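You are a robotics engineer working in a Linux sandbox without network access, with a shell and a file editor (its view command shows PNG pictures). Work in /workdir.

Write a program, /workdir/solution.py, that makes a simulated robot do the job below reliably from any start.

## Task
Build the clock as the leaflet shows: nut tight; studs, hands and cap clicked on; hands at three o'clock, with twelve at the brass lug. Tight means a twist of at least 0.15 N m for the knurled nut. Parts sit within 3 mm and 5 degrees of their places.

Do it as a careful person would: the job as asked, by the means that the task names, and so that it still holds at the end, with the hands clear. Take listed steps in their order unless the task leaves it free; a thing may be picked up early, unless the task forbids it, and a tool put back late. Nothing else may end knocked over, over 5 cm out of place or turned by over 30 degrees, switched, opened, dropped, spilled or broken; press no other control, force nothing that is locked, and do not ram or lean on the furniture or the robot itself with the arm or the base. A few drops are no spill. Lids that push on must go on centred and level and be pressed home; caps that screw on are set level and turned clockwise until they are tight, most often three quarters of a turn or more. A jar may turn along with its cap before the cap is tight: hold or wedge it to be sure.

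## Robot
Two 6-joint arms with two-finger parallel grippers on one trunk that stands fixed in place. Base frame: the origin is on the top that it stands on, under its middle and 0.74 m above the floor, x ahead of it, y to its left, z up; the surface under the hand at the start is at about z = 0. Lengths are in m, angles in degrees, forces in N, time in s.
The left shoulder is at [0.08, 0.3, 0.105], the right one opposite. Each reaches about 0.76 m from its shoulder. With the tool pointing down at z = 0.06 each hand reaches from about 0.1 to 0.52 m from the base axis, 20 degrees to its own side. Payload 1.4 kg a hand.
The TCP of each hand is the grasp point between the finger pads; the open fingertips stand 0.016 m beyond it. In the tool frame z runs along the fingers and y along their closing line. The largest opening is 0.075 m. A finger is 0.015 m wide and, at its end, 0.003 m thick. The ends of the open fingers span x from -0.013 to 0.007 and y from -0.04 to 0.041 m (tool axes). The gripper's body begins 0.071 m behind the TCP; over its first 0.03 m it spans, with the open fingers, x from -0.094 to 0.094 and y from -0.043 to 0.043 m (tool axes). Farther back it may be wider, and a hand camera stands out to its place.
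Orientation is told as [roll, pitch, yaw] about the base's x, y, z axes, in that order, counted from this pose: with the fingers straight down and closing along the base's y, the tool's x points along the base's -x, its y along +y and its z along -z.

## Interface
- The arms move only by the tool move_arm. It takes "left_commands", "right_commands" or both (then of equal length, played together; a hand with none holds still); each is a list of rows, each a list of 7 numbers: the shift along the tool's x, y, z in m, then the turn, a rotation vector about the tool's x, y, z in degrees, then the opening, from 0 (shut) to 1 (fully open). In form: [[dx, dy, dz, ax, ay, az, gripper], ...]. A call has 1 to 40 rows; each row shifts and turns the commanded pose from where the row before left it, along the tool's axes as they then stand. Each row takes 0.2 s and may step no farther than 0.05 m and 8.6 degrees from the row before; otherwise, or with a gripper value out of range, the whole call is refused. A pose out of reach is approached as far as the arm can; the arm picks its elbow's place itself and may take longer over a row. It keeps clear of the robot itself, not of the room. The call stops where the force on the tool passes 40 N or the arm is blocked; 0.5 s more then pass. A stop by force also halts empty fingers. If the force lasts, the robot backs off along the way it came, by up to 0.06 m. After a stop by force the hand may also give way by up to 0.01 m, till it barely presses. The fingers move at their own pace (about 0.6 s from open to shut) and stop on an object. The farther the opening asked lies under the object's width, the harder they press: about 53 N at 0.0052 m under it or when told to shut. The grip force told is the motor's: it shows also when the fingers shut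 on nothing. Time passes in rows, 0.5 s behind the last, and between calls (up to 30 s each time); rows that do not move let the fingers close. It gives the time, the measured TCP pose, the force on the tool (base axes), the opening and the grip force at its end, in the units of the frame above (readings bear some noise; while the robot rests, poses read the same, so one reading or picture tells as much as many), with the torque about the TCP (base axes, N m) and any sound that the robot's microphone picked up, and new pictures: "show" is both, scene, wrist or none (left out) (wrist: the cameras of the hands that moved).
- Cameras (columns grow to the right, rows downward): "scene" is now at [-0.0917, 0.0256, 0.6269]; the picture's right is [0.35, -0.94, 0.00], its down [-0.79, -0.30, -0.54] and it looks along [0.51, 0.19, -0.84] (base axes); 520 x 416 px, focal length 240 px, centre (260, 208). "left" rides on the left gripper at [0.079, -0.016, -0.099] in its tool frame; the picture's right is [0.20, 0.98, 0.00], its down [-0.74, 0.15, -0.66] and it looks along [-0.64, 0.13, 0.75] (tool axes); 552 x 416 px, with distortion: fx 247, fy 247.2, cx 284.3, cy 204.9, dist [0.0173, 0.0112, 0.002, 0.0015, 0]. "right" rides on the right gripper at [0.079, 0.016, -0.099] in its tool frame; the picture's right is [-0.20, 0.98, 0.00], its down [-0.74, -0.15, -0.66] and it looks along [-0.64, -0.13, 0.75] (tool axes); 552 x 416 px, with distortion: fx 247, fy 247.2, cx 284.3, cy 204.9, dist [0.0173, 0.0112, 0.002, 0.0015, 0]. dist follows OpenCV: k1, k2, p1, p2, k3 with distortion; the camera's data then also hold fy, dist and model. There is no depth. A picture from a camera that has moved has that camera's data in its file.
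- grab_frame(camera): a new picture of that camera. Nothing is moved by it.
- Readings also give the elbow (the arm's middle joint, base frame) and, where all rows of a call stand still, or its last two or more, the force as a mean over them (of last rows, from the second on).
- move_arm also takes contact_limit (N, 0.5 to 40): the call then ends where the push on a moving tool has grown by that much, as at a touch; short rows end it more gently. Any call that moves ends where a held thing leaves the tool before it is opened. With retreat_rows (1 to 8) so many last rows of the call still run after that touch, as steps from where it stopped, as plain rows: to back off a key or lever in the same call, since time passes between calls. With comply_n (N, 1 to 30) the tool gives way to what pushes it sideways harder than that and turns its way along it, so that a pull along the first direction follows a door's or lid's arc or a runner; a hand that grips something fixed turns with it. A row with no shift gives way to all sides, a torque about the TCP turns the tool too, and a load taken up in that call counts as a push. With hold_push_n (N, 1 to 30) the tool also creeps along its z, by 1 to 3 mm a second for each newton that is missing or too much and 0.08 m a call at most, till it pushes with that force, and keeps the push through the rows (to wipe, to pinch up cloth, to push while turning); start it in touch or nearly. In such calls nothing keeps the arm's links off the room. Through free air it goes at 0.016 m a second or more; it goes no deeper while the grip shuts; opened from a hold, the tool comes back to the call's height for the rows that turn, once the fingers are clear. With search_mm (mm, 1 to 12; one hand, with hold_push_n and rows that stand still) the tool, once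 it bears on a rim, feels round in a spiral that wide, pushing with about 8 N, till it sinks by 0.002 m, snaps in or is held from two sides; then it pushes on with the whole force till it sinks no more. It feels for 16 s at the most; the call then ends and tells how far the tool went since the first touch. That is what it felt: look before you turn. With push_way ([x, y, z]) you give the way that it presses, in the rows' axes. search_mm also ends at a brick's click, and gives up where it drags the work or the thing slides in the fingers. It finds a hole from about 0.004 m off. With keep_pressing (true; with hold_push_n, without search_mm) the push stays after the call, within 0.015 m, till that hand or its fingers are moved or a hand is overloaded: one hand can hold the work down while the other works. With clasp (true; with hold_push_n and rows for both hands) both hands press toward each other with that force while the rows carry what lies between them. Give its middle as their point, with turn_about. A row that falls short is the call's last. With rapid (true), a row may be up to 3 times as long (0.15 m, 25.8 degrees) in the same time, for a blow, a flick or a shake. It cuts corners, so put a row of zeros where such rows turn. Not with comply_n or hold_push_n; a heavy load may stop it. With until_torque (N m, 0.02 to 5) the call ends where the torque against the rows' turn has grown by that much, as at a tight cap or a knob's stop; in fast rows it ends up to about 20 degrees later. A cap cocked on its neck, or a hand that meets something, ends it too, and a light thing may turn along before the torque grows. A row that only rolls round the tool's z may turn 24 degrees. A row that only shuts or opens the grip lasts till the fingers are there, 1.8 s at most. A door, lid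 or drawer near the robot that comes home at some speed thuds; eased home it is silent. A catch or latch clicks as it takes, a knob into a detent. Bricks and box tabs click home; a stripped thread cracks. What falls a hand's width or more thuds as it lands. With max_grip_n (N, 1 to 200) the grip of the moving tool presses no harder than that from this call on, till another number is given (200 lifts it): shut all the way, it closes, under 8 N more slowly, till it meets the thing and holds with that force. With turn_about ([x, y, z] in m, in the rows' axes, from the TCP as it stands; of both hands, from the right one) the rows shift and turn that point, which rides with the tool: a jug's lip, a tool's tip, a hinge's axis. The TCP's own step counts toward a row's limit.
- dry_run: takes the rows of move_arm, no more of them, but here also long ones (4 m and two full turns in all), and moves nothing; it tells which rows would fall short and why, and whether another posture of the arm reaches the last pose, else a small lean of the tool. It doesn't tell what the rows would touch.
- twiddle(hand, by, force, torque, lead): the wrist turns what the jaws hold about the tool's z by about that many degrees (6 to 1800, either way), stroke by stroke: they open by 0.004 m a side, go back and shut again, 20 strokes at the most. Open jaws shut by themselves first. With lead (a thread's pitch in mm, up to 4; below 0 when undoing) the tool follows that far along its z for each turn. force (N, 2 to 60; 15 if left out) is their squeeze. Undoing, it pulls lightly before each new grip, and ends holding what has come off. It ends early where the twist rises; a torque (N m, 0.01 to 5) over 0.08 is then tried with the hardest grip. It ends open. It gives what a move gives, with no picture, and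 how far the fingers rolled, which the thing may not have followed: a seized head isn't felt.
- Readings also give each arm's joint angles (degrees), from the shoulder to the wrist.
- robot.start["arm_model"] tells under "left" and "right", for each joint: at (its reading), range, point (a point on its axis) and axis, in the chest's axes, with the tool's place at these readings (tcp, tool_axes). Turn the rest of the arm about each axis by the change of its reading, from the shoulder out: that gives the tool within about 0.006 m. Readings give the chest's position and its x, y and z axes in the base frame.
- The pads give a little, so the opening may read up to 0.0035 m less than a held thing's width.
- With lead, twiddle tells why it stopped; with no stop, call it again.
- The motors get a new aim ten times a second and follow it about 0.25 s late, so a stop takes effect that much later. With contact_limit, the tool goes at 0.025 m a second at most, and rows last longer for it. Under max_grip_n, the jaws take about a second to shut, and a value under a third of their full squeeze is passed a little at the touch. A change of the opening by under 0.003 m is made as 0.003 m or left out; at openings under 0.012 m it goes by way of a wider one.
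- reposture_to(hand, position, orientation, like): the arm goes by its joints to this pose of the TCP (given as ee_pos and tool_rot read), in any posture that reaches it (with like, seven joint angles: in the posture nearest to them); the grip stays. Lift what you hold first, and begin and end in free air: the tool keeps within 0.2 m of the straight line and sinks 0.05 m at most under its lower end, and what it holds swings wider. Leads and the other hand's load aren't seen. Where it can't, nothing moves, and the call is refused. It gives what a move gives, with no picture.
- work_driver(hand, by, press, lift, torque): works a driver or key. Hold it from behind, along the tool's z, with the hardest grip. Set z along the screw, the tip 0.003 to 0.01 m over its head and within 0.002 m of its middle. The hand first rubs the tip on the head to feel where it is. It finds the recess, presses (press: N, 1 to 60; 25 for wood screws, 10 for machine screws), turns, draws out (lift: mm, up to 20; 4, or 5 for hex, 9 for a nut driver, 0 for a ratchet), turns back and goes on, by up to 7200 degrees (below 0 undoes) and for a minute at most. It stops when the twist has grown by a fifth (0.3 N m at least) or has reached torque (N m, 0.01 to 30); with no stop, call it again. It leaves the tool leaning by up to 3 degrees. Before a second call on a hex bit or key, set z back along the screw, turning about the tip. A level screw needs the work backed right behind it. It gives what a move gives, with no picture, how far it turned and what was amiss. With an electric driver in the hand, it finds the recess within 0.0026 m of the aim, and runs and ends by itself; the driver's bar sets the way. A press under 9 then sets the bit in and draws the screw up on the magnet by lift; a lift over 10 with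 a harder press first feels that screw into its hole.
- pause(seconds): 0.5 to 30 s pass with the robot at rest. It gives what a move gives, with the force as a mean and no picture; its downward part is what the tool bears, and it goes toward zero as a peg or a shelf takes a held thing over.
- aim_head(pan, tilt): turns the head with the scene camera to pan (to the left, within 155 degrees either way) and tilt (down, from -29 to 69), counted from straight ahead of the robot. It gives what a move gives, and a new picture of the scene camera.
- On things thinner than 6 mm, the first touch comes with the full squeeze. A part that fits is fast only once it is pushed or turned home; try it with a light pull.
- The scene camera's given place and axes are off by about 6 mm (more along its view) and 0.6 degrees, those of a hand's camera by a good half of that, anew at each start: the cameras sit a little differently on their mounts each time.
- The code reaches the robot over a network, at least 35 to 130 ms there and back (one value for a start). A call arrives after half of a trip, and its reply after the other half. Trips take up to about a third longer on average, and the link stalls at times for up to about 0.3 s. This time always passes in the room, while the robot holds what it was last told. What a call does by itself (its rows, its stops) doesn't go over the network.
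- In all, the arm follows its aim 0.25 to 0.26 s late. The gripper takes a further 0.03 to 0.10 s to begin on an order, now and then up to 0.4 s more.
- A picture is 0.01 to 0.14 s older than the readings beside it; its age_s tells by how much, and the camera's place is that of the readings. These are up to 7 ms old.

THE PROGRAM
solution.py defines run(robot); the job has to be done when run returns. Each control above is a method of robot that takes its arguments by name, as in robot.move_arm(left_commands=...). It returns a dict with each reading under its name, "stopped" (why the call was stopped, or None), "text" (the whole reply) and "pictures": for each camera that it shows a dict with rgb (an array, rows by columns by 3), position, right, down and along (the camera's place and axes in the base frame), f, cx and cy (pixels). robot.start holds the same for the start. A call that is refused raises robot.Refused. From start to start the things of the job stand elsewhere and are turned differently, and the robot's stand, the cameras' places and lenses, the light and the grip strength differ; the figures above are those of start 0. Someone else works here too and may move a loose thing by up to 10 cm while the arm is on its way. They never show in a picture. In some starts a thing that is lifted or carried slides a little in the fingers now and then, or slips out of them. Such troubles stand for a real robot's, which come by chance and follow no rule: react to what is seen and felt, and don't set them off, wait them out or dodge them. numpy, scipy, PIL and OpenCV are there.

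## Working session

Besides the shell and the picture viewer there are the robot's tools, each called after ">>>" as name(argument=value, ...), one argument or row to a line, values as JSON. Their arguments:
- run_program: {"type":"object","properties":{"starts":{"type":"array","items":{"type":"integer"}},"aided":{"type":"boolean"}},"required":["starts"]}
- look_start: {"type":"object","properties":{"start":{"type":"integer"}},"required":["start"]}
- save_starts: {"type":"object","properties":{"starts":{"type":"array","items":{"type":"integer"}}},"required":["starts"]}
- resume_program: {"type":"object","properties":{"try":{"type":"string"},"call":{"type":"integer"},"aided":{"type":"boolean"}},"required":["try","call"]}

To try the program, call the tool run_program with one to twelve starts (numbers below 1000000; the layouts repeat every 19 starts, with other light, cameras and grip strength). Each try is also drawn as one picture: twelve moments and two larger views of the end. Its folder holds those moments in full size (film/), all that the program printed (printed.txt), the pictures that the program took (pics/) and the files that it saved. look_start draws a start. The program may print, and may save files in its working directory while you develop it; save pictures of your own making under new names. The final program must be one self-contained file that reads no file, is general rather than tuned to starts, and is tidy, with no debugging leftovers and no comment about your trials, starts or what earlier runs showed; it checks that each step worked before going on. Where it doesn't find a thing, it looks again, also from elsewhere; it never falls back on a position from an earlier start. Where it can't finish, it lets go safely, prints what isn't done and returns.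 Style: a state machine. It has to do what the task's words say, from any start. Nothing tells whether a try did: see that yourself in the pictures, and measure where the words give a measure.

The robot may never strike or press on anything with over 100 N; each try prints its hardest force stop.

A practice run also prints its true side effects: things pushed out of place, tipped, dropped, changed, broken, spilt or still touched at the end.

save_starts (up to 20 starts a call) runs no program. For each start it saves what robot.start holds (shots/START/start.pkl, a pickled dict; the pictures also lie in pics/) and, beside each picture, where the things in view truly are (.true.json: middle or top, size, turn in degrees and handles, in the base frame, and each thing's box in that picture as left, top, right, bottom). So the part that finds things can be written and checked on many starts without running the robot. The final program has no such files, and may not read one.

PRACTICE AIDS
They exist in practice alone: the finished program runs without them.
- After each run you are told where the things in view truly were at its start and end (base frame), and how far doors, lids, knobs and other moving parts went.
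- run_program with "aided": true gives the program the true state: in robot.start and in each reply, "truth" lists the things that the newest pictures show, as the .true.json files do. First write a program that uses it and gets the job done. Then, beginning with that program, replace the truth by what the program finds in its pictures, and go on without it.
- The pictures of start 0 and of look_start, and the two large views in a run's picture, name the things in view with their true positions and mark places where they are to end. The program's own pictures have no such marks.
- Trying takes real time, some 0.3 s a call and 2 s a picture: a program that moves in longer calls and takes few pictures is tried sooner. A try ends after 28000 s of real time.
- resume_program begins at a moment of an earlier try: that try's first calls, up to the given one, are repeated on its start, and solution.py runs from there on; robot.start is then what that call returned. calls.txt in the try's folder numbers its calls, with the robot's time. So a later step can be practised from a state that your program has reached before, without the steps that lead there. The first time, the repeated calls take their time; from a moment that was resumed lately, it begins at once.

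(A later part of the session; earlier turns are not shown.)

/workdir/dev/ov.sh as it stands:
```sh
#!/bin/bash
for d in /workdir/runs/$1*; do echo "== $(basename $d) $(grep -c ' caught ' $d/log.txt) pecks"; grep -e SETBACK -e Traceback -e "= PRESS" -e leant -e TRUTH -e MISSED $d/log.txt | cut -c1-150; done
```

>>> run_program(
  starts=[44,45,46,51,52,53,54,55,56,57,58,59],
  aided=true,
)

```text
start 44: the program ran to its end; ended at 994 s after 696 calls; force stops 0; side effects: none; picture: runs/038_start44/film.png
truly, at the start (base frame, m): clock movement middle [0.467, -0.094, 0.027], turned -7.0 degrees; poured clock face middle [0.386, 0.338, 0.034], turned -80.0 degrees; washer middle [0.274, -0.035, 0.018], turned -82.0 degrees; knurled nut middle [0.282, -0.095, 0.019], turned -82.0 degrees; hour stud middle [0.154, -0.045, 0.022], turned -82.0 degrees; hour stud middle [0.16, -0.089, 0.022], turned -82.0 degrees; hour stud middle [0.166, -0.132, 0.022], turned -82.0 degrees; hour stud middle [0.172, -0.176, 0.022], turned -82.0 degrees; hour hand middle [0.235, -0.047, 0.019], turned -82.0 degrees; minute hand middle [0.207, -0.135, 0.019], turned 8.0 degrees; drying puck middle [0.386, 0.338, 0.015], turned -100.0 degrees; clock case middle [0.357, 0.15, 0.021], turned -90.0 degrees; long frame rail middle [0.332, 0.505, 0.011], turned 0.0 degrees; short frame rail middle [0.332, 0.554, 0.011], turned 0.0 degrees; peg board middle [0.224, -0.102, 0.01], turned -82.0 degrees; clock leaflet middle [0.617, 0.073, 0.133], turned -90.0 degrees
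truly, at the end (base frame, m): poured clock face middle [0.337, 0.152, 0.03], turned -91.0 degrees; washer middle [0.337, 0.152, 0.035], turned -58.0 degrees; knurled nut middle [0.337, 0.152, 0.04], turned -110.0 degrees; hour stud middle [0.401, 0.15, 0.04], turned -32.0 degrees; hour stud middle [0.335, 0.088, 0.04], turned -47.0 degrees; hour stud middle [0.273, 0.153, 0.04], turned 4.0 degrees; hour stud middle [0.338, 0.216, 0.04], turned 13.0 degrees; hour hand middle [0.337, 0.135, 0.048], turned -91.0 degrees; minute hand middle [0.367, 0.151, 0.054], turned -91.0 degrees; centre cap middle [0.337, 0.152, 0.063], turned -12.0 degrees; short frame rail middle [0.332, 0.554, 0.011], turned 0.0 degrees; long frame rail middle [0.333, 0.504, 0.011], turned 0.0 degrees; long frame rail middle [0.332, 0.603, 0.011], turned 0.0 degrees; short frame rail middle [0.332, 0.652, 0.011], turned 0.0 degrees; peg board middle [0.223, -0.102, 0.01], turned -82.0 degrees; drying puck middle [0.386, 0.338, 0.015], turned -100.0 degrees
The clock is built.

start 45: the program ran to its end; ended at 1139 s after 762 calls; force stops 0; side effects: none; picture: runs/038_start45/film.png
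truly, at the start (base frame, m): clock movement middle [0.408, -0.195, 0.027], turned -5.0 degrees; poured clock face middle [0.22, 0.245, 0.034], turned -78.0 degrees; washer middle [0.314, -0.177, 0.018], turned -117.0 degrees; knurled nut middle [0.287, -0.231, 0.019], turned -117.0 degrees; hour stud middle [0.209, -0.118, 0.022], turned -117.0 degrees; hour stud middle [0.19, -0.158, 0.022], turned -117.0 degrees; hour stud middle [0.17, -0.197, 0.022], turned -117.0 degrees; hour stud middle [0.15, -0.236, 0.022], turned -117.0 degrees; hour hand middle [0.275, -0.166, 0.019], turned -117.0 degrees; minute hand middle [0.202, -0.222, 0.019], turned -27.0 degrees; long frame rail middle [0.282, 0.405, 0.011], turned 0.0 degrees; clock leaflet middle [0.529, 0.122, 0.133], turned -90.0 degrees; peg board middle [0.235, -0.205, 0.01], turned -117.0 degrees; short frame rail middle [0.282, 0.454, 0.011], turned 0.0 degrees; long frame rail middle [0.282, 0.503, 0.011], turned 0.0 degrees; clock case middle [0.307, 0.05, 0.021], turned -90.0 degrees
truly, at the end (base frame, m): poured clock face middle [0.288, 0.051, 0.03], turned -91.0 degrees; washer middle [0.288, 0.051, 0.035], turned -35.0 degrees; knurled nut middle [0.288, 0.051, 0.04], turned -45.0 degrees; hour stud middle [0.287, -0.013, 0.04], turned 9.0 degrees; hour stud middle [0.224, 0.052, 0.04], turned -28.0 degrees; hour stud middle [0.289, 0.115, 0.04], turned -108.0 degrees; hour hand middle [0.287, 0.034, 0.048], turned -92.0 degrees; minute hand middle [0.318, 0.05, 0.054], turned -91.0 degrees; centre cap middle [0.288, 0.051, 0.063], turned -25.0 degrees; short frame rail middle [0.282, 0.552, 0.011], turned 0.0 degrees; long frame rail middle [0.282, 0.503, 0.011], turned 0.0 degrees;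 peg board middle [0.234, -0.205, 0.01], turned -117.0 degrees; short frame rail middle [0.282, 0.454, 0.011], turned 0.0 degrees; long frame rail middle [0.282, 0.405, 0.011], turned 0.0 degrees; back board middle [0.282, 0.73, 0.016], turned -90.0 degrees; drying puck middle [0.22, 0.245, 0.015], turned -98.0 degrees
The clock is built.

start 46: the program ran to its end; ended at 1017 s after 703 calls; force stops 0; side effects: none; picture: runs/038_start46/film.png
truly, at the start (base frame, m): clock movement middle [0.478, -0.108, 0.027], turned -165.0 degrees; poured clock face middle [0.219, 0.314, 0.034], turned -91.0 degrees; washer middle [0.316, -0.089, 0.018], turned -96.0 degrees; knurled nut middle [0.31, -0.149, 0.019], turned -96.0 degrees; hour stud middle [0.198, -0.07, 0.022], turned -96.0 degrees; hour stud middle [0.193, -0.114, 0.022], turned -96.0 degrees; hour stud middle [0.188, -0.157, 0.022], turned -96.0 degrees; hour stud middle [0.183, -0.201, 0.022], turned -96.0 degrees; hour hand middle [0.276, -0.092, 0.019], turned -96.0 degrees; minute hand middle [0.227, -0.17, 0.019], turned -6.0 degrees; clock leaflet middle [0.569, 0.187, 0.133], turned -102.0 degrees; long frame rail middle [0.282, 0.455, 0.011], turned 0.0 degrees; peg board middle [0.252, -0.142, 0.01], turned -96.0 degrees; clock case middle [0.307, 0.1, 0.021], turned -90.0 degrees; short frame rail middle [0.282, 0.504, 0.011], turned 0.0 degrees; long frame rail middle [0.282, 0.553, 0.011], turned 0.0 degrees
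truly, at the end (base frame, m): poured clock face middle [0.287, 0.101, 0.03], turned -91.0 degrees; washer middle [0.287, 0.101, 0.035], turned -169.0 degrees; knurled nut middle [0.287, 0.101, 0.04], turned -29.0 degrees; hour stud middle [0.352, 0.1, 0.04], turned -61.0 degrees; hour stud middle [0.287, 0.037, 0.04], turned -43.0 degrees; hour stud middle [0.224, 0.102, 0.04], turned 33.0 degrees; hour stud middle [0.289, 0.165, 0.04], turned -76.0 degrees; hour hand middle [0.287, 0.084, 0.048], turned -92.0 degrees; minute hand middle [0.317, 0.101, 0.054], turned -91.0 degrees; centre cap middle [0.287, 0.101, 0.063], turned 8.0 degrees; long frame rail middle [0.282, 0.553, 0.011], turned 0.0 degrees; short frame rail middle [0.282, 0.504, 0.011], turned 0.0 degrees; short frame rail middle [0.282, 0.602, 0.011], turned 0.0 degrees; long frame rail middle [0.282, 0.455, 0.011], turned 0.0 degrees; peg board middle [0.252, -0.143, 0.01], turned -97.0 degrees; drying puck middle [0.219, 0.314, 0.015], turned -111.0 degrees
The clock is built.

start 51: the program ran to its end; ended at 1004 s after 699 calls; force stops 0; side effects: none; picture: runs/038_start51/film.png
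truly, at the start (base frame, m): clock movement middle [0.272, -0.272, 0.027], turned 63.0 degrees; poured clock face middle [0.375, 0.345, 0.034], turned -79.0 degrees; washer middle [0.373, 0.004, 0.018], turned -98.0 degrees; knurled nut middle [0.364, -0.056, 0.019], turned -98.0 degrees; hour hand middle [0.332, 0.002, 0.019], turned -98.0 degrees; minute hand middle [0.281, -0.074, 0.019], turned -8.0 degrees; centre cap middle [0.356, -0.115, 0.021], turned -98.0 degrees; drying puck middle [0.375, 0.345, 0.015], turned -99.0 degrees; clock case middle [0.357, 0.15, 0.021], turned -90.0 degrees; clock leaflet middle [0.615, 0.265, 0.133], turned -89.0 degrees; long frame rail middle [0.332, 0.505, 0.011], turned 0.0 degrees; short frame rail middle [0.332, 0.554, 0.011], turned 0.0 degrees; peg board middle [0.306, -0.048, 0.01], turned -98.0 degrees; long frame rail middle [0.332, 0.603, 0.011], turned 0.0 degrees; short frame rail middle [0.332, 0.652, 0.011], turned 0.0 degrees
truly, at the end (base frame, m): poured clock face middle [0.336, 0.153, 0.03], turned -91.0 degrees; washer middle [0.336, 0.153, 0.035], turned -159.0 degrees; knurled nut middle [0.336, 0.152, 0.04], turned -28.0 degrees; hour stud middle [0.4, 0.15, 0.04], turned -67.0 degrees; hour stud middle [0.335, 0.088, 0.04], turned -76.0 degrees; hour stud middle [0.272, 0.153, 0.04], turned -69.0 degrees; hour stud middle [0.338, 0.216, 0.04], turned 43.0 degrees; hour hand middle [0.336, 0.135, 0.048], turned -92.0 degrees; minute hand middle [0.366, 0.151, 0.054], turned -92.0 degrees; centre cap middle [0.336, 0.152, 0.063], turned -36.0 degrees; short frame rail middle [0.332, 0.554, 0.011], turned 0.0 degrees; long frame rail middle [0.332, 0.505, 0.011], turned 0.0 degrees; long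 frame rail middle [0.332, 0.603, 0.011], turned 0.0 degrees; short frame rail middle [0.332, 0.652, 0.011], turned 0.0 degrees; peg board middle [0.305, -0.047, 0.01], turned -98.0 degrees; drying puck middle [0.373, 0.342, 0.015], turned -99.0 degrees
The clock is built.

start 52: the program ran to its end; ended at 870 s after 577 calls; force stops 0; side effects: none; picture: runs/038_start52/film.png
truly, at the start (base frame, m): clock movement middle [0.476, 0.007, 0.027], turned 138.0 degrees; poured clock face middle [0.328, 0.367, 0.034], turned -105.0 degrees; washer middle [0.307, 0.006, 0.018], turned -74.0 degrees; knurled nut middle [0.324, -0.052, 0.019], turned -74.0 degrees; hour stud middle [0.19, -0.022, 0.022], turned -74.0 degrees; hour stud middle [0.202, -0.064, 0.022], turned -74.0 degrees; hour stud middle [0.215, -0.106, 0.022], turned -74.0 degrees; hour stud middle [0.227, -0.148, 0.022], turned -74.0 degrees; hour hand middle [0.271, -0.012, 0.019], turned -74.0 degrees; minute hand middle [0.255, -0.103, 0.019], turned 16.0 degrees; drying puck middle [0.328, 0.367, 0.015], turned -125.0 degrees; clock case middle [0.357, 0.15, 0.021], turned -90.0 degrees; long frame rail middle [0.332, 0.505, 0.011], turned 0.0 degrees; short frame rail middle [0.332, 0.554, 0.011], turned 0.0 degrees; peg board middle [0.268, -0.068, 0.01], turned -74.0 degrees; long frame rail middle [0.332, 0.603, 0.011], turned 0.0 degrees
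truly, at the end (base frame, m): poured clock face middle [0.336, 0.152, 0.03], turned -92.0 degrees; knurled nut middle [0.336, 0.152, 0.04], turned -2.0 degrees; hour stud middle [0.002, 0.066, 0.006], turned 57.0 degrees; hour hand middle [0.27, -0.012, 0.019], turned -74.0 degrees; minute hand middle [0.255, -0.103, 0.019], turned 16.0 degrees; centre cap middle [0.34, -0.109, 0.021], turned -74.0 degrees; short frame rail middle [0.332, 0.554, 0.011], turned 0.0 degrees; long frame rail middle [0.332, 0.505, 0.011], turned 0.0 degrees; long frame rail middle [0.332, 0.603, 0.011], turned 0.0 degrees; short frame rail middle [0.332, 0.652, 0.011], turned 0.0 degrees; drying puck middle [0.328, 0.367, 0.015], turned -125.0 degrees; peg board middle [0.267, -0.068, 0.01], turned -74.0 degrees; back board middle [0.332, 0.83, 0.016], turned -90.0 degrees
Not fitted: stud at 9, hour hand, minute hand, cap. What went wrong: the left hand was stopped in row 6 (left hand): the held thing left the tool; the stud at 9 lies out of reach; the stud at 9 is not to be found.

start 53: the program ran to its end; ended at 351 s after 181 calls; force stops 0; side effects: none; picture: runs/038_start53/film.png
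truly, at the start (base frame, m): clock movement middle [0.163, -0.226, 0.027], turned 16.0 degrees; poured clock face middle [0.283, 0.364, 0.034], turned -103.0 degrees; washer middle [0.329, -0.009, 0.018], turned -102.0 degrees; knurled nut middle [0.317, -0.068, 0.019], turned -102.0 degrees; hour stud middle [0.213, 0.021, 0.022], turned -102.0 degrees; hour stud middle [0.204, -0.022, 0.022], turned -102.0 degrees; hour stud middle [0.195, -0.065, 0.022], turned -102.0 degrees; hour stud middle [0.187, -0.108, 0.022], turned -102.0 degrees; hour hand middle [0.289, -0.008, 0.019], turned -102.0 degrees; minute hand middle [0.233, -0.081, 0.019], turned -12.0 degrees; clock case middle [0.307, 0.15, 0.021], turned -90.0 degrees; long frame rail middle [0.282, 0.505, 0.011], turned 0.0 degrees; clock leaflet middle [0.563, 0.092, 0.133], turned -81.0 degrees; short frame rail middle [0.282, 0.554, 0.011], turned 0.0 degrees; peg board middle [0.26, -0.056, 0.01], turned -102.0 degrees; long frame rail middle [0.282, 0.603, 0.011], turned 0.0 degrees
truly, at the end (base frame, m): clock movement middle [0.282, 0.15, 0.037], turned -90.0 degrees; poured clock face middle [0.285, 0.148, 0.048], turned -89.0 degrees; washer middle [0.329, -0.009, 0.018], turned -102.0 degrees; knurled nut middle [0.317, -0.068, 0.019], turned -102.0 degrees; hour stud middle [0.213, 0.021, 0.022], turned -102.0 degrees; hour stud middle [0.204, -0.022, 0.022], turned -102.0 degrees; hour stud middle [0.195, -0.065, 0.022], turned -102.0 degrees; hour stud middle [0.187, -0.108, 0.022], turned -102.0 degrees; hour hand middle [0.289, -0.008, 0.019], turned -102.0 degrees; minute hand middle [0.233, -0.081, 0.019], turned -12.0 degrees; centre cap middle [0.305, -0.126, 0.021], turned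 -102.0 degrees; long frame rail middle [0.282, 0.505, 0.011], turned 0.0 degrees; short frame rail middle [0.282, 0.554, 0.011], turned 0.0 degrees; long frame rail middle [0.282, 0.603, 0.011], turned 0.0 degrees; drying puck middle [0.283, 0.361, 0.015], turned -123.0 degrees; peg board middle [0.26, -0.056, 0.01], turned -102.0 degrees
Not fitted: face, washer, nut, stud at 12, stud at 3, stud at 6, stud at 9, hour hand, minute hand, cap. What went wrong: the face has not gone down over the pins; the face is not to be found.

start 54: the program ran to its end; ended at 1204 s after 901 calls; force stops 0; side effects: none; picture: runs/038_start54/film.png
truly, at the start (base frame, m): clock movement middle [0.417, -0.027, 0.027], turned 163.0 degrees; poured clock face middle [0.372, 0.354, 0.034], turned -61.0 degrees; washer middle [0.268, -0.036, 0.018], turned -60.0 degrees; knurled nut middle [0.298, -0.088, 0.019], turned -60.0 degrees; hour hand middle [0.237, -0.062, 0.019], turned -60.0 degrees; minute hand middle [0.243, -0.153, 0.019], turned 30.0 degrees; drying puck middle [0.372, 0.354, 0.015], turned -81.0 degrees; clock case middle [0.357, 0.15, 0.021], turned -90.0 degrees; long frame rail middle [0.332, 0.505, 0.011], turned 0.0 degrees; peg board middle [0.247, -0.117, 0.01], turned -60.0 degrees; short frame rail middle [0.332, 0.554, 0.011], turned 0.0 degrees; clock leaflet middle [0.62, 0.068, 0.133], turned -92.0 degrees; long frame rail middle [0.332, 0.603, 0.011], turned 0.0 degrees; short frame rail middle [0.332, 0.652, 0.011], turned 0.0 degrees
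truly, at the end (base frame, m): poured clock face middle [0.336, 0.153, 0.03], turned -91.0 degrees; washer middle [0.337, 0.153, 0.035], turned -37.0 degrees; knurled nut middle [0.337, 0.152, 0.04], turned 28.0 degrees; hour stud middle [0.4, 0.15, 0.04], turned -4.0 degrees; hour stud middle [0.335, 0.088, 0.04], turned 36.0 degrees; hour stud middle [0.272, 0.153, 0.04], turned -6.0 degrees; hour stud middle [0.338, 0.216, 0.04], turned 24.0 degrees; hour hand middle [0.336, 0.135, 0.048], turned -92.0 degrees; minute hand middle [0.367, 0.152, 0.054], turned -91.0 degrees; centre cap middle [0.337, 0.152, 0.063], turned -2.0 degrees; short frame rail middle [0.332, 0.554, 0.011], turned 0.0 degrees; long frame rail middle [0.332, 0.505, 0.011], turned 0.0 degrees; long frame rail middle [0.332, 0.603, 0.011], turned 0.0 degrees; peg board middle [0.247, -0.116, 0.01], turned -60.0 degrees; short frame rail middle [0.332, 0.652, 0.011], turned 0.0 degrees; drying puck middle [0.371, 0.351, 0.015], turned -80.0 degrees
The clock is built.

start 55: the program ran to its end; ended at 637 s after 333 calls; force stops 0; side effects: none; picture: runs/038_start55/film.png
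truly, at the start (base frame, m): clock movement middle [0.405, -0.12, 0.027], turned -138.0 degrees; poured clock face middle [0.265, 0.317, 0.034], turned -78.0 degrees; washer middle [0.317, -0.104, 0.018], turned -91.0 degrees; knurled nut middle [0.316, -0.164, 0.019], turned -91.0 degrees; hour stud middle [0.197, -0.096, 0.022], turned -91.0 degrees; hour stud middle [0.197, -0.14, 0.022], turned -91.0 degrees; hour stud middle [0.196, -0.184, 0.022], turned -91.0 degrees; hour stud middle [0.195, -0.228, 0.022], turned -91.0 degrees; hour hand middle [0.277, -0.111, 0.019], turned -91.0 degrees; minute hand middle [0.236, -0.193, 0.019], turned -1.0 degrees; long frame rail middle [0.332, 0.455, 0.011], turned 0.0 degrees; clock leaflet middle [0.608, 0.203, 0.133], turned -102.0 degrees; peg board middle [0.258, -0.163, 0.01], turned -91.0 degrees; clock case middle [0.357, 0.1, 0.021], turned -90.0 degrees; short frame rail middle [0.332, 0.504, 0.011], turned 0.0 degrees; long frame rail middle [0.332, 0.553, 0.011], turned 0.0 degrees
truly, at the end (base frame, m): poured clock face middle [0.337, 0.1, 0.03], turned -90.0 degrees; washer middle [0.317, -0.099, 0.018], turned -88.0 degrees; knurled nut middle [0.316, -0.164, 0.019], turned -91.0 degrees; hour stud middle [0.197, -0.096, 0.022], turned -91.0 degrees; hour stud middle [0.197, -0.14, 0.022], turned -91.0 degrees; hour stud middle [0.196, -0.184, 0.022], turned -91.0 degrees; hour stud middle [0.195, -0.228, 0.022], turned -91.0 degrees; hour hand middle [0.277, -0.111, 0.019], turned -91.0 degrees; minute hand middle [0.236, -0.193, 0.019], turned -1.0 degrees; centre cap middle [0.315, -0.224, 0.021], turned -91.0 degrees; peg board middle [0.258, -0.163, 0.01], turned -91.0 degrees; long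 frame rail middle [0.332, 0.553, 0.011], turned 0.0 degrees; short frame rail middle [0.332, 0.504, 0.011], turned 0.0 degrees; long frame rail middle [0.332, 0.455, 0.011], turned 0.0 degrees; short frame rail middle [0.332, 0.602, 0.011], turned 0.0 degrees; drying puck middle [0.265, 0.316, 0.015], turned -97.0 degrees
Not fitted: washer, nut, stud at 12, stud at 3, stud at 6, stud at 9, hour hand, minute hand, cap. What went wrong: the washer is not where it lay; the washer is not to be found.

start 56: the program ran to its end; ended at 854 s after 592 calls; force stops 0; side effects: none; picture: runs/038_start56/film.png
truly, at the start (base frame, m): clock movement middle [0.394, -0.043, 0.027], turned 42.0 degrees; poured clock face middle [0.246, 0.358, 0.034], turned -64.0 degrees; washer middle [0.234, -0.012, 0.018], turned -105.0 degrees; knurled nut middle [0.218, -0.07, 0.019], turned -105.0 degrees; hour stud middle [0.097, -0.059, 0.022], turned -105.0 degrees; hour stud middle [0.085, -0.102, 0.022], turned -105.0 degrees; hour hand middle [0.194, -0.008, 0.019], turned -105.0 degrees; minute hand middle [0.133, -0.078, 0.019], turned -15.0 degrees; clock case middle [0.307, 0.15, 0.021], turned -90.0 degrees; clock leaflet middle [0.582, 0.173, 0.133], turned -94.0 degrees; long frame rail middle [0.282, 0.505, 0.011], turned 0.0 degrees; short frame rail middle [0.282, 0.554, 0.011], turned 0.0 degrees; long frame rail middle [0.282, 0.603, 0.011], turned 0.0 degrees; peg board middle [0.162, -0.054, 0.01], turned -105.0 degrees; short frame rail middle [0.282, 0.652, 0.011], turned 0.0 degrees
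truly, at the end (base frame, m): poured clock face middle [0.289, 0.152, 0.03], turned -91.0 degrees; washer middle [0.288, 0.152, 0.035], turned -93.0 degrees; knurled nut middle [0.288, 0.151, 0.04], turned -64.0 degrees; hour stud middle [0.352, 0.15, 0.04], turned -53.0 degrees; hour stud middle [0.287, 0.087, 0.04], turned -67.0 degrees; hour stud middle [0.224, 0.152, 0.04], turned -167.0 degrees; hour stud middle [0.289, 0.215, 0.04], turned -129.0 degrees; hour hand middle [0.288, 0.134, 0.048], turned -91.0 degrees; minute hand middle [0.318, 0.151, 0.054], turned -91.0 degrees; centre cap middle [0.288, 0.151, 0.063], turned 8.0 degrees; long frame rail middle [0.282, 0.505, 0.011], turned 0.0 degrees; short frame rail middle [0.282, 0.554, 0.011], turned 0.0 degrees; long frame rail middle [0.282, 0.603, 0.011], turned 0.0 degrees; short frame rail middle [0.282, 0.652, 0.011], turned 0.0 degrees; drying puck middle [0.246, 0.358, 0.015], turned -84.0 degrees; peg board middle [0.162, -0.054, 0.01], turned -105.0 degrees
The clock is built.

start 57: the program ran to its end; ended at 955 s after 677 calls; force stops 0; side effects: none; picture: runs/038_start57/film.png
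truly, at the start (base frame, m): clock movement middle [0.394, -0.02, 0.027], turned 31.0 degrees; poured clock face middle [0.239, 0.381, 0.034], turned -89.0 degrees; washer middle [0.23, -0.026, 0.018], turned -65.0 degrees; knurled nut middle [0.255, -0.08, 0.019], turned -65.0 degrees; hour stud middle [0.119, -0.072, 0.022], turned -65.0 degrees; hour stud middle [0.137, -0.111, 0.022], turned -65.0 degrees; hour stud middle [0.156, -0.151, 0.022], turned -65.0 degrees; hour stud middle [0.175, -0.191, 0.022], turned -65.0 degrees; hour hand middle [0.197, -0.049, 0.019], turned -65.0 degrees; minute hand middle [0.196, -0.141, 0.019], turned 25.0 degrees; clock case middle [0.307, 0.15, 0.021], turned -90.0 degrees; clock leaflet middle [0.614, 0.157, 0.133], turned -88.0 degrees; long frame rail middle [0.282, 0.505, 0.011], turned 0.0 degrees; peg board middle [0.202, -0.105, 0.01], turned -65.0 degrees; short frame rail middle [0.282, 0.554, 0.011], turned 0.0 degrees; long frame rail middle [0.282, 0.603, 0.011], turned 0.0 degrees
truly, at the end (base frame, m): poured clock face middle [0.287, 0.152, 0.03], turned -92.0 degrees; washer middle [0.287, 0.152, 0.035], turned -37.0 degrees; knurled nut middle [0.287, 0.152, 0.04], turned -44.0 degrees; hour stud middle [0.351, 0.15, 0.04], turned -10.0 degrees; hour stud middle [0.285, 0.088, 0.04], turned -28.0 degrees; hour stud middle [0.223, 0.153, 0.04], turned -119.0 degrees; hour stud middle [0.288, 0.216, 0.04], turned -62.0 degrees; hour hand middle [0.286, 0.135, 0.048], turned -91.0 degrees; minute hand middle [0.317, 0.151, 0.054], turned -91.0 degrees; centre cap middle [0.287, 0.152, 0.063], turned -39.0 degrees; long frame rail middle [0.282, 0.505, 0.011], turned 0.0 degrees; short frame rail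 middle [0.282, 0.554, 0.011], turned 0.0 degrees; long frame rail middle [0.282, 0.603, 0.011], turned 0.0 degrees; drying puck middle [0.239, 0.38, 0.015], turned -108.0 degrees; short frame rail middle [0.282, 0.652, 0.011], turned 0.0 degrees; peg board middle [0.202, -0.105, 0.01], turned -65.0 degrees
The clock is built.

start 58: the program ran to its end; ended at 1010 s after 703 calls; force stops 0; side effects: none; picture: runs/038_start58/film.png
truly, at the start (base frame, m): clock movement middle [0.462, -0.032, 0.027], turned 131.0 degrees; poured clock face middle [0.325, 0.348, 0.034], turned -82.0 degrees; washer middle [0.358, 0.006, 0.018], turned -83.0 degrees; knurled nut middle [0.365, -0.054, 0.019], turned -83.0 degrees; hour hand middle [0.319, -0.006, 0.019], turned -83.0 degrees; minute hand middle [0.289, -0.093, 0.019], turned 7.0 degrees; centre cap middle [0.372, -0.113, 0.021], turned -83.0 degrees; drying puck middle [0.325, 0.348, 0.015], turned -102.0 degrees; clock case middle [0.357, 0.15, 0.021], turned -90.0 degrees; long frame rail middle [0.332, 0.505, 0.011], turned 0.0 degrees; peg board middle [0.307, -0.06, 0.01], turned -83.0 degrees; short frame rail middle [0.332, 0.554, 0.011], turned 0.0 degrees; clock leaflet middle [0.676, 0.197, 0.133], turned -91.0 degrees; long frame rail middle [0.332, 0.603, 0.011], turned 0.0 degrees; short frame rail middle [0.332, 0.652, 0.011], turned 0.0 degrees
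truly, at the end (base frame, m): poured clock face middle [0.337, 0.152, 0.03], turned -91.0 degrees; washer middle [0.337, 0.152, 0.035], turned -67.0 degrees; knurled nut middle [0.337, 0.151, 0.04], turned 51.0 degrees; hour stud middle [0.402, 0.15, 0.04], turned -47.0 degrees; hour stud middle [0.336, 0.087, 0.04], turned -59.0 degrees; hour stud middle [0.274, 0.152, 0.04], turned -53.0 degrees; hour stud middle [0.339, 0.215, 0.04], turned 56.0 degrees; hour hand middle [0.337, 0.134, 0.048], turned -92.0 degrees; minute hand middle [0.367, 0.151, 0.054], turned -91.0 degrees; centre cap middle [0.337, 0.151, 0.063], turned -17.0 degrees; short frame rail middle [0.332, 0.554, 0.011], turned 0.0 degrees; long frame rail middle [0.332, 0.505, 0.011], turned 0.0 degrees; long frame rail middle [0.332, 0.603, 0.011], turned 0.0 degrees; short frame rail middle [0.332, 0.652, 0.011], turned 0.0 degrees; drying puck middle [0.323, 0.345, 0.015], turned -103.0 degrees; peg board middle [0.306, -0.059, 0.01], turned -83.0 degrees
The clock is built.

start 59: the program ran to its end; ended at 917 s after 650 calls; force stops 0; side effects: none; picture: runs/038_start59/film.png
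truly, at the start (base frame, m): clock movement middle [0.462, -0.09, 0.027], turned -168.0 degrees; poured clock face middle [0.338, 0.364, 0.034], turned -79.0 degrees; washer middle [0.311, 0.012, 0.018], turned -97.0 degrees; knurled nut middle [0.304, -0.048, 0.019], turned -97.0 degrees; hour stud middle [0.176, -0.098, 0.022], turned -97.0 degrees; hour hand middle [0.27, 0.01, 0.019], turned -97.0 degrees; minute hand middle [0.22, -0.068, 0.019], turned -7.0 degrees; drying puck middle [0.338, 0.364, 0.015], turned -99.0 degrees; clock case middle [0.357, 0.15, 0.021], turned -90.0 degrees; clock leaflet middle [0.621, 0.205, 0.133], turned -81.0 degrees; long frame rail middle [0.332, 0.505, 0.011], turned 0.0 degrees; short frame rail middle [0.332, 0.554, 0.011], turned 0.0 degrees; peg board middle [0.245, -0.04, 0.01], turned -97.0 degrees; long frame rail middle [0.332, 0.603, 0.011], turned 0.0 degrees; short frame rail middle [0.332, 0.652, 0.011], turned 0.0 degrees
truly, at the end (base frame, m): poured clock face middle [0.336, 0.152, 0.03], turned -91.0 degrees; washer middle [0.336, 0.152, 0.035], turned -80.0 degrees; knurled nut middle [0.337, 0.152, 0.04], turned -37.0 degrees; hour stud middle [0.401, 0.15, 0.04], turned -53.0 degrees; hour stud middle [0.335, 0.088, 0.04], turned -66.0 degrees; hour stud middle [0.273, 0.153, 0.04], turned -60.0 degrees; hour stud middle [0.338, 0.216, 0.04], turned -40.0 degrees; hour hand middle [0.337, 0.135, 0.048], turned -91.0 degrees; minute hand middle [0.367, 0.152, 0.054], turned -90.0 degrees; centre cap middle [0.337, 0.152, 0.063], turned 40.0 degrees; short frame rail middle [0.332, 0.554, 0.011], turned 0.0 degrees; long frame rail middle [0.332, 0.505, 0.011], turned 0.0 degrees; long frame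 rail middle [0.332, 0.603, 0.011], turned 0.0 degrees; short frame rail middle [0.332, 0.652, 0.011], turned 0.0 degrees; drying puck middle [0.338, 0.363, 0.015], turned -99.0 degrees; peg board middle [0.245, -0.04, 0.01], turned -97.0 degrees
The clock is built.
```

```bash
cd /workdir && dev/ov.sh 038 | cut -c1-140 | awk '!/not to be found/ || !seen[$0]++' | head -90
```

```text
== 038_start44 16 pecks
[51] SETBACK movement the movement is not where it lay
[52] TRUTH movement [([0.196, 0.203, 0.027], -143.0, 0, [0.0, 0.053])]
== 038_start45 11 pecks
== 038_start46 11 pecks
== 038_start51 18 pecks
[340] SETBACK stud at 12 the left hand cannot reach the place
== 038_start52 11 pecks
[52] SETBACK movement the movement is not where it lay
[53] TRUTH movement [([0.16, 0.184, 0.027], 177.0, 0, [0.0, 0.053])]
[469] SETBACK stud at 9 the left hand was stopped in row 6 (left hand): the held thing left the tool
[470] TRUTH stud at 9 [([0.4, 0.15, 0.04], -30.0, 0, [0.034, 0.045]), ([0.335, 0.088, 0.04], -44.0, 0, [0.034, 0.045]), ([0.272, 0.154, 0.04
[497] SETBACK stud at 9 the stud at 9 lies out of reach
[498] TRUTH stud at 9 [([0.4, 0.15, 0.04], -30.0, 0, [0.034, 0.045]), ([0.335, 0.088, 0.04], -44.0, 0, [0.034, 0.045]), ([0.272, 0.154, 0.04
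[507] SETBACK stud at 9 the stud at 9 lies out of reach
[508] TRUTH stud at 9 [([0.4, 0.15, 0.04], -30.0, 0, [0.034, 0.045]), ([0.335, 0.088, 0.04], -44.0, 0, [0.034, 0.045]), ([0.272, 0.154, 0.04
[515] SETBACK stud at 9 the stud at 9 lies out of reach
[516] TRUTH stud at 9 [([0.4, 0.15, 0.04], -30.0, 0, [0.034, 0.045]), ([0.335, 0.088, 0.04], -44.0, 0, [0.034, 0.045]), ([0.272, 0.154, 0.04
[523] SETBACK stud at 9 the stud at 9 lies out of reach
[524] TRUTH stud at 9 [([0.4, 0.15, 0.04], -30.0, 0, [0.034, 0.045]), ([0.335, 0.088, 0.04], -44.0, 0, [0.034, 0.045]), ([0.272, 0.154, 0.04
[531] SETBACK stud at 9 the stud at 9 lies out of reach
[532] TRUTH stud at 9 [([0.4, 0.15, 0.04], -30.0, 0, [0.034, 0.045]), ([0.335, 0.088, 0.04], -44.0, 0, [0.034, 0.045]), ([0.272, 0.154, 0.04
[573] SETBACK stud at 9 the stud at 9 is not to be found
== 038_start53 4 pecks
[130] SETBACK face the face has not gone down over the pins
[131] TRUTH face [([0.285, 0.148, 0.048], -89.0, 4, [0.035, 0.061])]
[138] SETBACK face the face is not to be found
[139] TRUTH face [([0.285, 0.148, 0.048], -89.0, 4, [0.035, 0.061])]
[146] SETBACK face the face is not to be found
[147] TRUTH face [([0.285, 0.148, 0.048], -89.0, 4, [0.035, 0.061])]
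[154] SETBACK face the face is not to be found
[155] TRUTH face [([0.285, 0.148, 0.048], -89.0, 4, [0.035, 0.061])]
[164] SETBACK face the face is not to be found
[165] TRUTH face [([0.285, 0.148, 0.048], -89.0, 4, [0.035, 0.061])]
[171] SETBACK face the face is not to be found
[172] TRUTH face [([0.285, 0.148, 0.048], -89.0, 4, [0.035, 0.061])]
[178] SETBACK face the face is not to be found
== 038_start54 57 pecks
[156] SETBACK movement the movement does not go on
== 038_start55 2 pecks
[136] SETBACK washer the washer is not where it lay
[137] TRUTH washer [([0.317, -0.099, 0.018], -88.0, 41, [0.008, 0.029])]
[169] SETBACK washer the washer is not to be found
[170] TRUTH washer [([0.317, -0.099, 0.018], -88.0, 41, [0.008, 0.029])]
[201] SETBACK washer the washer is not to be found
[202] TRUTH washer [([0.317, -0.099, 0.018], -88.0, 41, [0.008, 0.029])]
[233] SETBACK washer the washer is not to be found
[234] TRUTH washer [([0.317, -0.099, 0.018], -88.0, 41, [0.008, 0.029])]
[265] SETBACK washer the washer is not to be found
[266] TRUTH washer [([0.317, -0.099, 0.018], -88.0, 41, [0.008, 0.029])]
[297] SETBACK washer the washer is not to be found
[298] TRUTH washer [([0.317, -0.099, 0.018], -88.0, 41, [0.008, 0.029])]
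[329] SETBACK washer the washer is not to be found
== 038_start56 9 pecks
== 038_start57 8 pecks
[30] SETBACK movement the movement is not where it lay
[31] TRUTH movement [([0.357, -0.111, 0.027], 30.0, 0, [0.0, 0.053])]
== 038_start58 21 pecks
[318] SETBACK stud at 12 the left hand cannot reach the place
== 038_start59 22 pecks
```

```bash
cd /workdir && grep -v -e settle -e travel -e taken -e "\] mark" -e "\] clock"  runs/038_start53/log.txt | cut -c1-220 | awk '/LIFT_FACE/{f=1} f' | head -45; echo; grep -v -e settle -e travel -e taken -e "\] mark" -e "\] clock"  runs/038_start55/log.txt | cut -c1-200 | awk '/PICK washer/{f=1} f' | head -30
```

```text
[90] ===== LIFT_FACE face t=177
[90] face plans [(13, 'right', -1, 78, 28, 91), (13, 'right', -1, 81, 28, 94), (13, 'right', -1, 84, 28, 97), (13, 'right', -1, 87, 28, 100)]
[93] face by holder 0.64 241 [ 0.76 -9.37  3.75  2.14  1.89 -0.9 ]
[95] at rim [ 0.89 -0.17 -2.11  0.2   0.16  0.05]
[99] lifted right tip [264.1 292.8  96.4] F [-0.5, -0.2, -1.9] T [-0.12, 0.0, 0.01] open 7.7 60.20
[99] ===== LAY_FACE face t=204
[102] face 0.91 0.63 0.91 [291.5 157.7  91.9] [-8.9 -2.1 -1.6] T<[290. 158.  96.] -91.0 9 [ 75. 117.]>
[102] face held [ 4.5   5.02 -0.27 -0.17 -1.48 -1.26] [ 5.   6.6 91.9] [-8.9 -2.1 -1.1]
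[106] face 0.89 0.97 0.90 [288.7 150.4  72.2] [-8.7 -0.2 -0.4] T<[287. 151.  76.] -90.0 9 [58. 95.]>
[106] face held [ 2.15 -0.82  0.25  0.06  0.28  0.  ] [ 2.2 -0.8 72.2] [-8.7 -0.2  0.1]
[112] face 0.96 1.00 0.97 [287.2 151.7  65. ] [-9.2 -0.2 -0.6] T<[286. 152.  69.] -90.0 9 [50. 88.]>
[112] face held [ 0.7   0.15 -0.18  0.04 -0.07 -0.13] [ 0.8  0.6 65. ] [-9.2 -0.2 -0.1]
[118] face 0.96 0.97 0.97 [285.5 151.7  60.3] [-9.  -0.4 -0.3] T<[284. 152.  64.] -90.0 9 [45. 83.]>
[118] face held [-0.62  0.42 -0.02  0.01 -0.07  0.19] [-1.   0.5 60.3] [-9.  -0.4  0.2]
[121] face 0.96 0.97 0.96 [285.5 151.6  54.8] [-9.2 -0.2 -0.2] T<[284. 152.  59.] -90.0 9 [40. 78.]>
[121] face held [-1.05  0.58 -0.54 -0.09  0.1   0.15] [-1.   0.4 54.8] [-9.2 -0.2  0.2]
[122] laid [-0.7  0.7 50.7] [-8.7 -0.4  0.3]
[126] ===== TURN_FACE face t=243
[128] face 0.97 0.77 0.98 [286.1 148.9  43.1] [ 3.6 -2.8 -0.1] T<[285. 148.  48.] -89.0 4 [35. 61.]>
[128] face lies [-0.3 -2.3 43.1] [ 3.6 -2.8  0.4]
[130] face 0.96 0.75 0.96 [285.9 149.7  43.2] [ 3.4 -2.9  0. ] T<[285. 148.  48.] -89.0 4 [35. 61.]>
[130] face lies [-0.6 -1.5 43.2] [ 3.4 -2.9  0.5]
[130] SETBACK face the face has not gone down over the pins
[130] ===== RECOVER face t=248
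[130] recover right tip [ 280.8 -318.3  129.1] F [0.6, 0.2, 1.0] T [-0.01, -0.03, 0.01] open 29.6 0.10
[131] TRUTH face [([0.285, 0.148, 0.048], -89.0, 4, [0.035, 0.061])]
[136] scan {'case': [(0.42, 237.0, -21.0), (0.37, 267.0, -81.0)], 'board': [(0.91, 255.0, -54.0), (0.31, 240.0, -129.0)], 'face': [(0.47, 294.0, 153.0), (0.2, 189.0, 132.0)], 'movement': [(0.22, 531.0, -42.0), (0.21, 501
[136] ===== FIND face t=257
[138] face 0.25 0.30 0.25 [303.1 150.7  30.5] [-0.1  0.   7.9] T<[285. 148.  48.] -89.0 4 [35. 61.]>
[138] find face 0.25 [303.1 150.7  30.5] [-0.1  0.   7.9] T<[285. 148.  48.] -89.0 4 [35. 61.]>
[138] SETBACK face the face is not to be found
[138] ===== RECOVER face t=264
[138] recover right tip [ 280.4 -318.2  157.9] F [-0.3, -0.4, -0.7] T [0.04, -0.02, -0.02] open 41.7 0.10
[139] TRUTH face [([0.285, 0.148, 0.048], -89.0, 4, [0.035, 0.061])]
[144] scan {'case': [(0.41, 240.0, -18.0), (0.38, 270.0, -78.0)], 'board': [(0.91, 258.0, -54.0), (0.32, 273.0, 21.0)], 'face': [(0.44, 297.0, 156.0), (0.2, 192.0, 135.0)], 'movement': [(0.21, 507.0, 105.0), (0.19, 534.0
[144] ===== FIND face t=272
[146] face 0.26 0.35 0.26 [302.2 150.4  30.5] [-0.1  0.   7.7] T<[285. 148.  48.] -89.0 4 [35. 61.]>
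[146] find face 0.26 [302.2 150.4  30.5] [-0.1  0.   7.7] T<[285. 148.  48.] -89.0 4 [35. 61.]>
[146] SETBACK face the face is not to be found
[146] ===== RECOVER face t=279
[146] recover right tip [ 280.3 -318.   158.3] F [0.1, 0.0, -0.6] T [0.0, -0.04, 0.01] open 53.7 0.10
[147] TRUTH face [([0.285, 0.148, 0.048], -89.0, 4, [0.035, 0.061])]
[152] scan {'case': [(0.42, 234.0, -24.0), (0.37, 264.0, -81.0)], 'board': [(0.9, 252.0, -57.0), (0.31, 264.0, 18.0)], 'face': [(0.47, 291.0, 150.0), (0.2, 186.0, 129.0)], 'movement': [(0.25, 498.0, 96.0), (0.21, 528.0, 
[152] ===== FIND face t=288
[154] face 0.33 0.48 0.33 [285.2 145.8  30.1] [-0.1  0.   0.2] T<[285. 148.  48.] -89.0 4 [35. 61.]>

[125] ===== PICK washer t=227
[127] board 1.00 292 [10.77 -1.84  3.14 -0.77 -0.04 -0.02]
[127] see washer 0.68 73 [-5.33 -1.55  0.05  0.    0.   -0.67] T<[ 317. -104.   18.] -91.0 0 [16. 19.]>
[129]    touch 0.00 0.43 [0.4, -0.4, 0.7]
[130]    touch 2.00 1.36 [3.7, -3.9, 1.2]
[131]    touch 4.00 2.82 [1.3, -2.0, 1.4]
[132]    touch 6.00 4.51 [0.6, -0.3, 2.1]
[133]    touch 8.00 6.04 [-1.7, 2.6, 0.1]
[134]    touch 10.00 7.89 [-0.8, 2.1, 0.5]
[135]    touch 12.00 9.81 [0.9, -1.9, 3.6]
[135]   ground off 1.47
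[136] see washer 0.28 75 [-1.27 -6.77 -0.01 -0.    0.    0.04] T<[317. -99.  18.] -88.0 41 [ 8. 29.]>
[136] SETBACK washer the washer is not where it lay
[136] ===== RECOVER washer t=240
[136] recover left tip [ 309.9 -105.2   11.1] F [0.9, -1.9, 3.6] T [-0.02, 0.0, 0.01] open 44.0 0.20
[137] TRUTH washer [([0.317, -0.099, 0.018], -88.0, 41, [0.008, 0.029])]
[140] ===== SEARCH washer t=243
[144] see washer 0.30 54 [-0.43 -2.69 -0.    0.   -0.    0.01] T<[317. -99.  18.] -88.0 41 [ 8. 29.]>
[146] spot washer [] T<[317. -99.  18.] -88.0 41 [ 8. 29.]>
[148] spot washer [] T<[317. -99.  18.] -88.0 41 [ 8. 29.]>
[150] spot washer [] T<[317. -99.  18.] -88.0 41 [ 8. 29.]>
[153] spot washer [] T<[317. -99.  18.] -88.0 41 [ 8. 29.]>
[155] spot washer [] T<[317. -99.  18.] -88.0 41 [ 8. 29.]>
[157] spot washer [] T<[317. -99.  18.] -88.0 41 [ 8. 29.]>
[159] spot washer [] T<[317. -99.  18.] -88.0 41 [ 8. 29.]>
[162] spot washer [] T<[317. -99.  18.] -88.0 41 [ 8. 29.]>
[164] spot washer [] T<[317. -99.  18.] -88.0 41 [ 8. 29.]>
[167] spot washer [] T<[317. -99.  18.] -88.0 41 [ 8. 29.]>
[169] spot washer [] T<[317. -99.  18.] -88.0 41 [ 8. 29.]>
[169] SETBACK washer the washer is not to be found
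```

```bash
cd /workdir && grep -v -e settle -e taken -e "\] mark" -e "\] clock" -e " touch " runs/038_start52/log.txt | awk -F'[][]' '$2>=452 && $2<=498' | cut -c1-330; grep -h "\] laid" runs/03[2478]*/log.txt | awk '{$1="";print}' | tr '\n' ';' | cut -c1-2500; echo; for r in 51 58; do grep -B12 "cannot reach" runs/038_start$r/log.txt | cut -c1-200; done
```

```text
[452] travel left via 0 room 0.00 height 61.00
[454] see stud at 9 1.00 35 [ 3.41  3.94  0.02 -0.   -0.    0.02] T<[183. 119.   6.] -88.0 0 [ 0. 11.]>
[459]   ground off 2.67
[460] see stud at 9 0.92 44 [-1.34 -0.83 -0.04 -0.   -0.    0.51] T<[183. 119.   6.] -88.0 0 [ 0. 11.]>
[464] see stud at 9 0.91 43 [-0.09 -0.46 -0.04  0.   -0.    0.06] T<[183. 119.   6.] -88.0 0 [ 0. 11.]>
[465] grip left tip [183.5 118.1   5.6] F [0.4, 1.6, 0.2] T [0.0, 0.01, -0.03] open 13.0 13.10
[466] grip left tip [183.5 118.1   5.6] F [-0.4, 1.4, 0.9] T [0.01, 0.0, -0.01] open 12.5 44.90
[467] see stud at 9 1.00 16 [ 0.25  0.01 -0.02 -0.    0.    0.01] T<[183. 119.   6.] -88.0 0 [ 0. 11.]>
[467] held [ 0.  -0.1 18.2] [ 179.8   -0.  -149.5]
[468] ===== SET_ON stud at 9 t=729
[468] travel left via 0 room 0.00 height 83.16
[469]   ~ move_arm stopped in row 6 (left hand): the held thing left the tool; the commanded pose is now the measured one
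[469] SETBACK stud at 9 the left hand was stopped in row 6 (left hand): the held thing left the tool
[469] ===== RECOVER stud at 9 t=731
[469] recover left tip [199.1 122.4  83.4] F [-0.2, -0.7, -0.2] T [0.0, 0.06, 0.01] open 0.0 38.00
[470] TRUTH stud at 9 [([0.4, 0.15, 0.04], -30.0, 0, [0.034, 0.045]), ([0.335, 0.088, 0.04], -44.0, 0, [0.034, 0.045]), ([0.272, 0.154, 0.04], 21.0, 0, [0.034, 0.045]), ([0.001, 0.065, 0.007], -8.0, 5, [0.0, 0.013])]
[473] ===== SEARCH stud at 9 t=734
[473] travel left via 0 room 0.00 height 51.00
[475] spot stud at 9 [(0.46, 283.0, -28.0, 7.0), (0.37, 277.0, -1.0, 7.0)] T<[272. 154.  40.] 21.0 0 [34. 45.]>
[475] travel left via 0 room 0.00 height 51.00
[477] spot stud at 9 [] T<[335.  88.  40.] -44.0 0 [34. 45.]>
[477] travel left via 0 room 0.00 height 46.00
[479] spot stud at 9 [] T<[335.  88.  40.] -44.0 0 [34. 45.]>
[479] travel left via 0 room 0.00 height 51.00
[481] spot stud at 9 [(0.65, 283.0, -28.0, 7.0)] T<[272. 154.  40.] 21.0 0 [34. 45.]>
[481] travel left via 0 room 0.00 height 51.00
[483] spot stud at 9 [] T<[335.  88.  40.] -44.0 0 [34. 45.]>
[483] travel left via 0 room 0.00 height 61.00
[485] spot stud at 9 [] T<[272. 154.  40.] 21.0 0 [34. 45.]>
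[485] travel left via 0 room 0.00 height 61.00
[487] spot stud at 9 [] T<[335.  88.  40.] -44.0 0 [34. 45.]>
[487] travel left via 0 room 0.00 height 46.00
[489] spot stud at 9 [] T<[335.  88.  40.] -44.0 0 [34. 45.]>
[489] travel left via 0 room 0.00 height 80.00
[491] spot stud at 9 [(0.78, 369.0, 70.0, 0.0)] T<[272. 154.  40.] 21.0 0 [34. 45.]>
[491] travel left via 0 room 0.00 height 80.00
[493] spot stud at 9 [] T<[335.  88.  40.] -44.0 0 [34. 45.]>
[493] travel left via 0 room 0.00 height 80.00
[495] spot stud at 9 [(0.66, 441.0, 158.0, 0.0)] T<[400. 150.  40.] -30.0 0 [34. 45.]>
[495] travel left via 0 room 0.00 height 61.00
[497] spot stud at 9 [(0.68, 440.0, 158.0, 0.0), (0.58, 439.0, 147.0, 0.0)] T<[400. 150.  40.] -30.0 0 [34. 45.]>
[497] see stud at 9 0.46 31 [ 3.24  0.45  0.   -0.    0.    0.15] T<[400. 150.  40.] -30.0 0 [34. 45.]>
[497] ===== PICK stud at 9 t=770
[497] SETBACK stud at 9 the stud at 9 lies out of reach
[497] ===== RECOVER stud at 9 t=770
[497] recover left tip [430.2 162.8  61.4] F [-0.7, 0.8, 0.4] T [-0.01, 0.03, 0.01] open 74.8 0.00
[498] TRUTH stud at 9 [([0.4, 0.15, 0.04], -30.0, 0, [0.034, 0.045]), ([0.335, 0.088, 0.04], -44.0, 0, [0.034, 0.045]), ([0.272, 0.154, 0.04], 21.0, 0, [0.034, 0.045]), ([0.002, 0.066, 0.006], 57.0, 0, [0.0, 0.011])]
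 laid [-0.4 0.2 49.7] [-8.9 -0.1 0.1]; laid [-0.6 0. 49.4] [-6.6 6.5 -0.3]; laid [-0.4 -0.2 49.9] [-6.8 5.8 -0.3]; laid [-0.3 0.2 50.9] [-7.2 4.7 -0.1]; laid [ 0.6 -1. 48.7] [-7.3 5.4 -0.6]; laid [-0.1 0.1 51.4] [-9. -0.2 0.2]; laid [ 0.4 -0.1 49.6] [-8.8 1.4 -0. ]; laid [ 1. 0.5 51.1] [-9.2 0. -0.3]; laid [-1. -0. 49.3] [-5. 7.5 -0.1]; laid [ 0.4 0.3 50.6] [-8.9 1.1 -0.2]; laid [-0.7 0.1 50.2] [-7.5 4.6 -0.2]; laid [-0.6 0.4 50. ] [-8.7 -1.5 0. ]; laid [ 0.2 -1. 50.6] [-8.9 -0.5 -0.1]; laid [ 0.9 0. 53.8] [-8.8 -0.5 -0. ]; laid [ 0.9 -0.3 50.4] [-8.7 2.3 -0.2]; laid [-0.8 0.5 51.6] [-6.8 5.5 -0.2]; laid [-0.7 -0.1 51.3] [-7.8 4. -0.1]; laid [ 0.4 -0.3 49.9] [-8.9 -0.6 0. ]; laid [ 0.1 -0.4 49.3] [-7.7 4.3 -0.4]; laid [-0.3 1. 50.3] [-8.9 0. 0. ]; laid [-1.1 -0.3 47.9] [-6.8 6.1 -0.2]; laid [ 0.5 -0.6 48.8] [-6.9 6. -0.4]; laid [-0.6 0.6 50.9] [-7.4 4.5 -0.2]; laid [-0.3 0.9 49.8] [-7.2 5.1 -0.1]; laid [ 0.7 -0. 50.8] [-8.8 -0.5 0. ]; laid [ 1.4 0.3 50.8] [-9. 0.4 -0.2]; laid [ 0.7 -0. 49.8] [-8.9 -1. -0. ]; laid [ 0.2 -0.3 50.5] [-8.3 2.6 -0.4]; laid [-0.2 0.3 49.3] [-4.8 7.4 -0.4]; laid [-0.4 -0.1 48.8] [-7.5 5.1 -0.4]; laid [ 0.3 -0.7 49.7] [7.7 4.7 0.1]; laid [ 0.9 0.1 50.6] [-8.9 -0.2 -0.2]; laid [-0.5 1. 49.9] [-9. -0.3 0.3]; laid [-0.1 -0.1 49.3] [-7.2 5.5 -0.4]; laid [-1.4 1.3 51.2] [-7.9 3.9 0. ]; laid [-0.7 0.7 50.7] [-8.7 -0.4 0.3]; laid [-0.6 -0.3 51. ] [-7.8 4.1 -0.4]; laid [ 0.3 -0.4 49.9] [-8.6 1.2 -0.3]; laid [-0.7 0. 49.3] [-7.7 4.4 -0.4]; laid [ 0.1 -0.3 50.9] [-8.8 0.3 -0.2]; laid [-0.5 0.5 50.6] [-6. 6.5 -0.3]; laid [ 0.5 -0.7 48.2] [-7.2 6. -0.3];

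[335]    touch 2.00 5.13 [2.6, -0.8, 4.5]
[336]    touch 4.00 7.13 [1.2, 0.7, 4.6]
[336]   probed 3.13
[337] clock 0.68 [-0.57 -0.67 -0.34  0.08  0.31 -0.11] T<[356. 151.  21.] -91.0 0 [ 0. 41.]>
[337] in hand 0.80 0.85 13 [ 1.45  0.08 -0.17 -0.01 -5.71 -0.01] T<[404. 155.  47.] -66.0 1 [41. 52.]>
[337]   held [-2.5 -0.2 22.8] [-179.9    0.3 -136.8]
[339]   peck 7 h -0.08 at [0.89 0.98] [2.4, -0.5, 4.4]
[340] clock 0.68 [-0.98 -1.   -0.38  0.13  0.19 -0.3 ] T<[356. 151.  21.] -91.0 0 [ 0. 41.]>
[340] in hand 0.73 0.89 9 [-1.19  0.01 -0.71 -0.   -8.02 -0.  ] T<[401. 152.  47.] -66.0 1 [41. 52.]>
[340]   SLID
[340]   held [-7.7  0.  22.7] [-174.4    6.1 -136.5]
[340]   caught [ 6.19 -0.38] spot [0. 0.] miss [0.89 0.98] aim [0. 0.]
[340] SETBACK stud at 12 the left hand cannot reach the place
[314]   peck 7 h -0.13 at [0.87 2.34] [2.0, -0.7, 6.7]
[315] clock 0.74 [-0.22 -0.88 -1.67  0.29  0.36 -0.12] T<[358. 151.  21.] -91.0 0 [ 0. 41.]>
[315] in hand 0.71 0.99 12 [ 1.7   0.05  1.03 -0.01 -5.51 -0.02] T<[402. 153.  47.] -47.0 1 [41. 52.]>
[315]   SLID
[315]   held [-0.8 -0.2 21.3] [-177.5    5.6 -155.5]
[315]   caught [0.86 3.12] spot [0. 0.] miss [0.87 2.34] aim [0. 0.]
[317]   peck 7 h 0.03 at [ 1.04 -0.51] [1.1, -0.6, 3.6]
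[318] clock 0.69 [-1.35 -0.87 -1.31 -0.37  0.36 -0.28] T<[358. 151.  21.] -91.0 0 [ 0. 41.]>
[318] in hand 0.70 0.91 11 [ 1.48  0.03  0.28 -0.01 -5.33 -0.  ] T<[404. 150.  46.] -47.0 5 [40. 53.]>
[318]   SLID
[318]   held [-1.2 -0.2 21.3] [-175.2   10.5 -155.2]
[318]   caught [ 2.69 -0.55] spot [0. 0.] miss [ 1.04 -0.51] aim [-0.61 -1.64]
[318] SETBACK stud at 12 the left hand cannot reach the place
```

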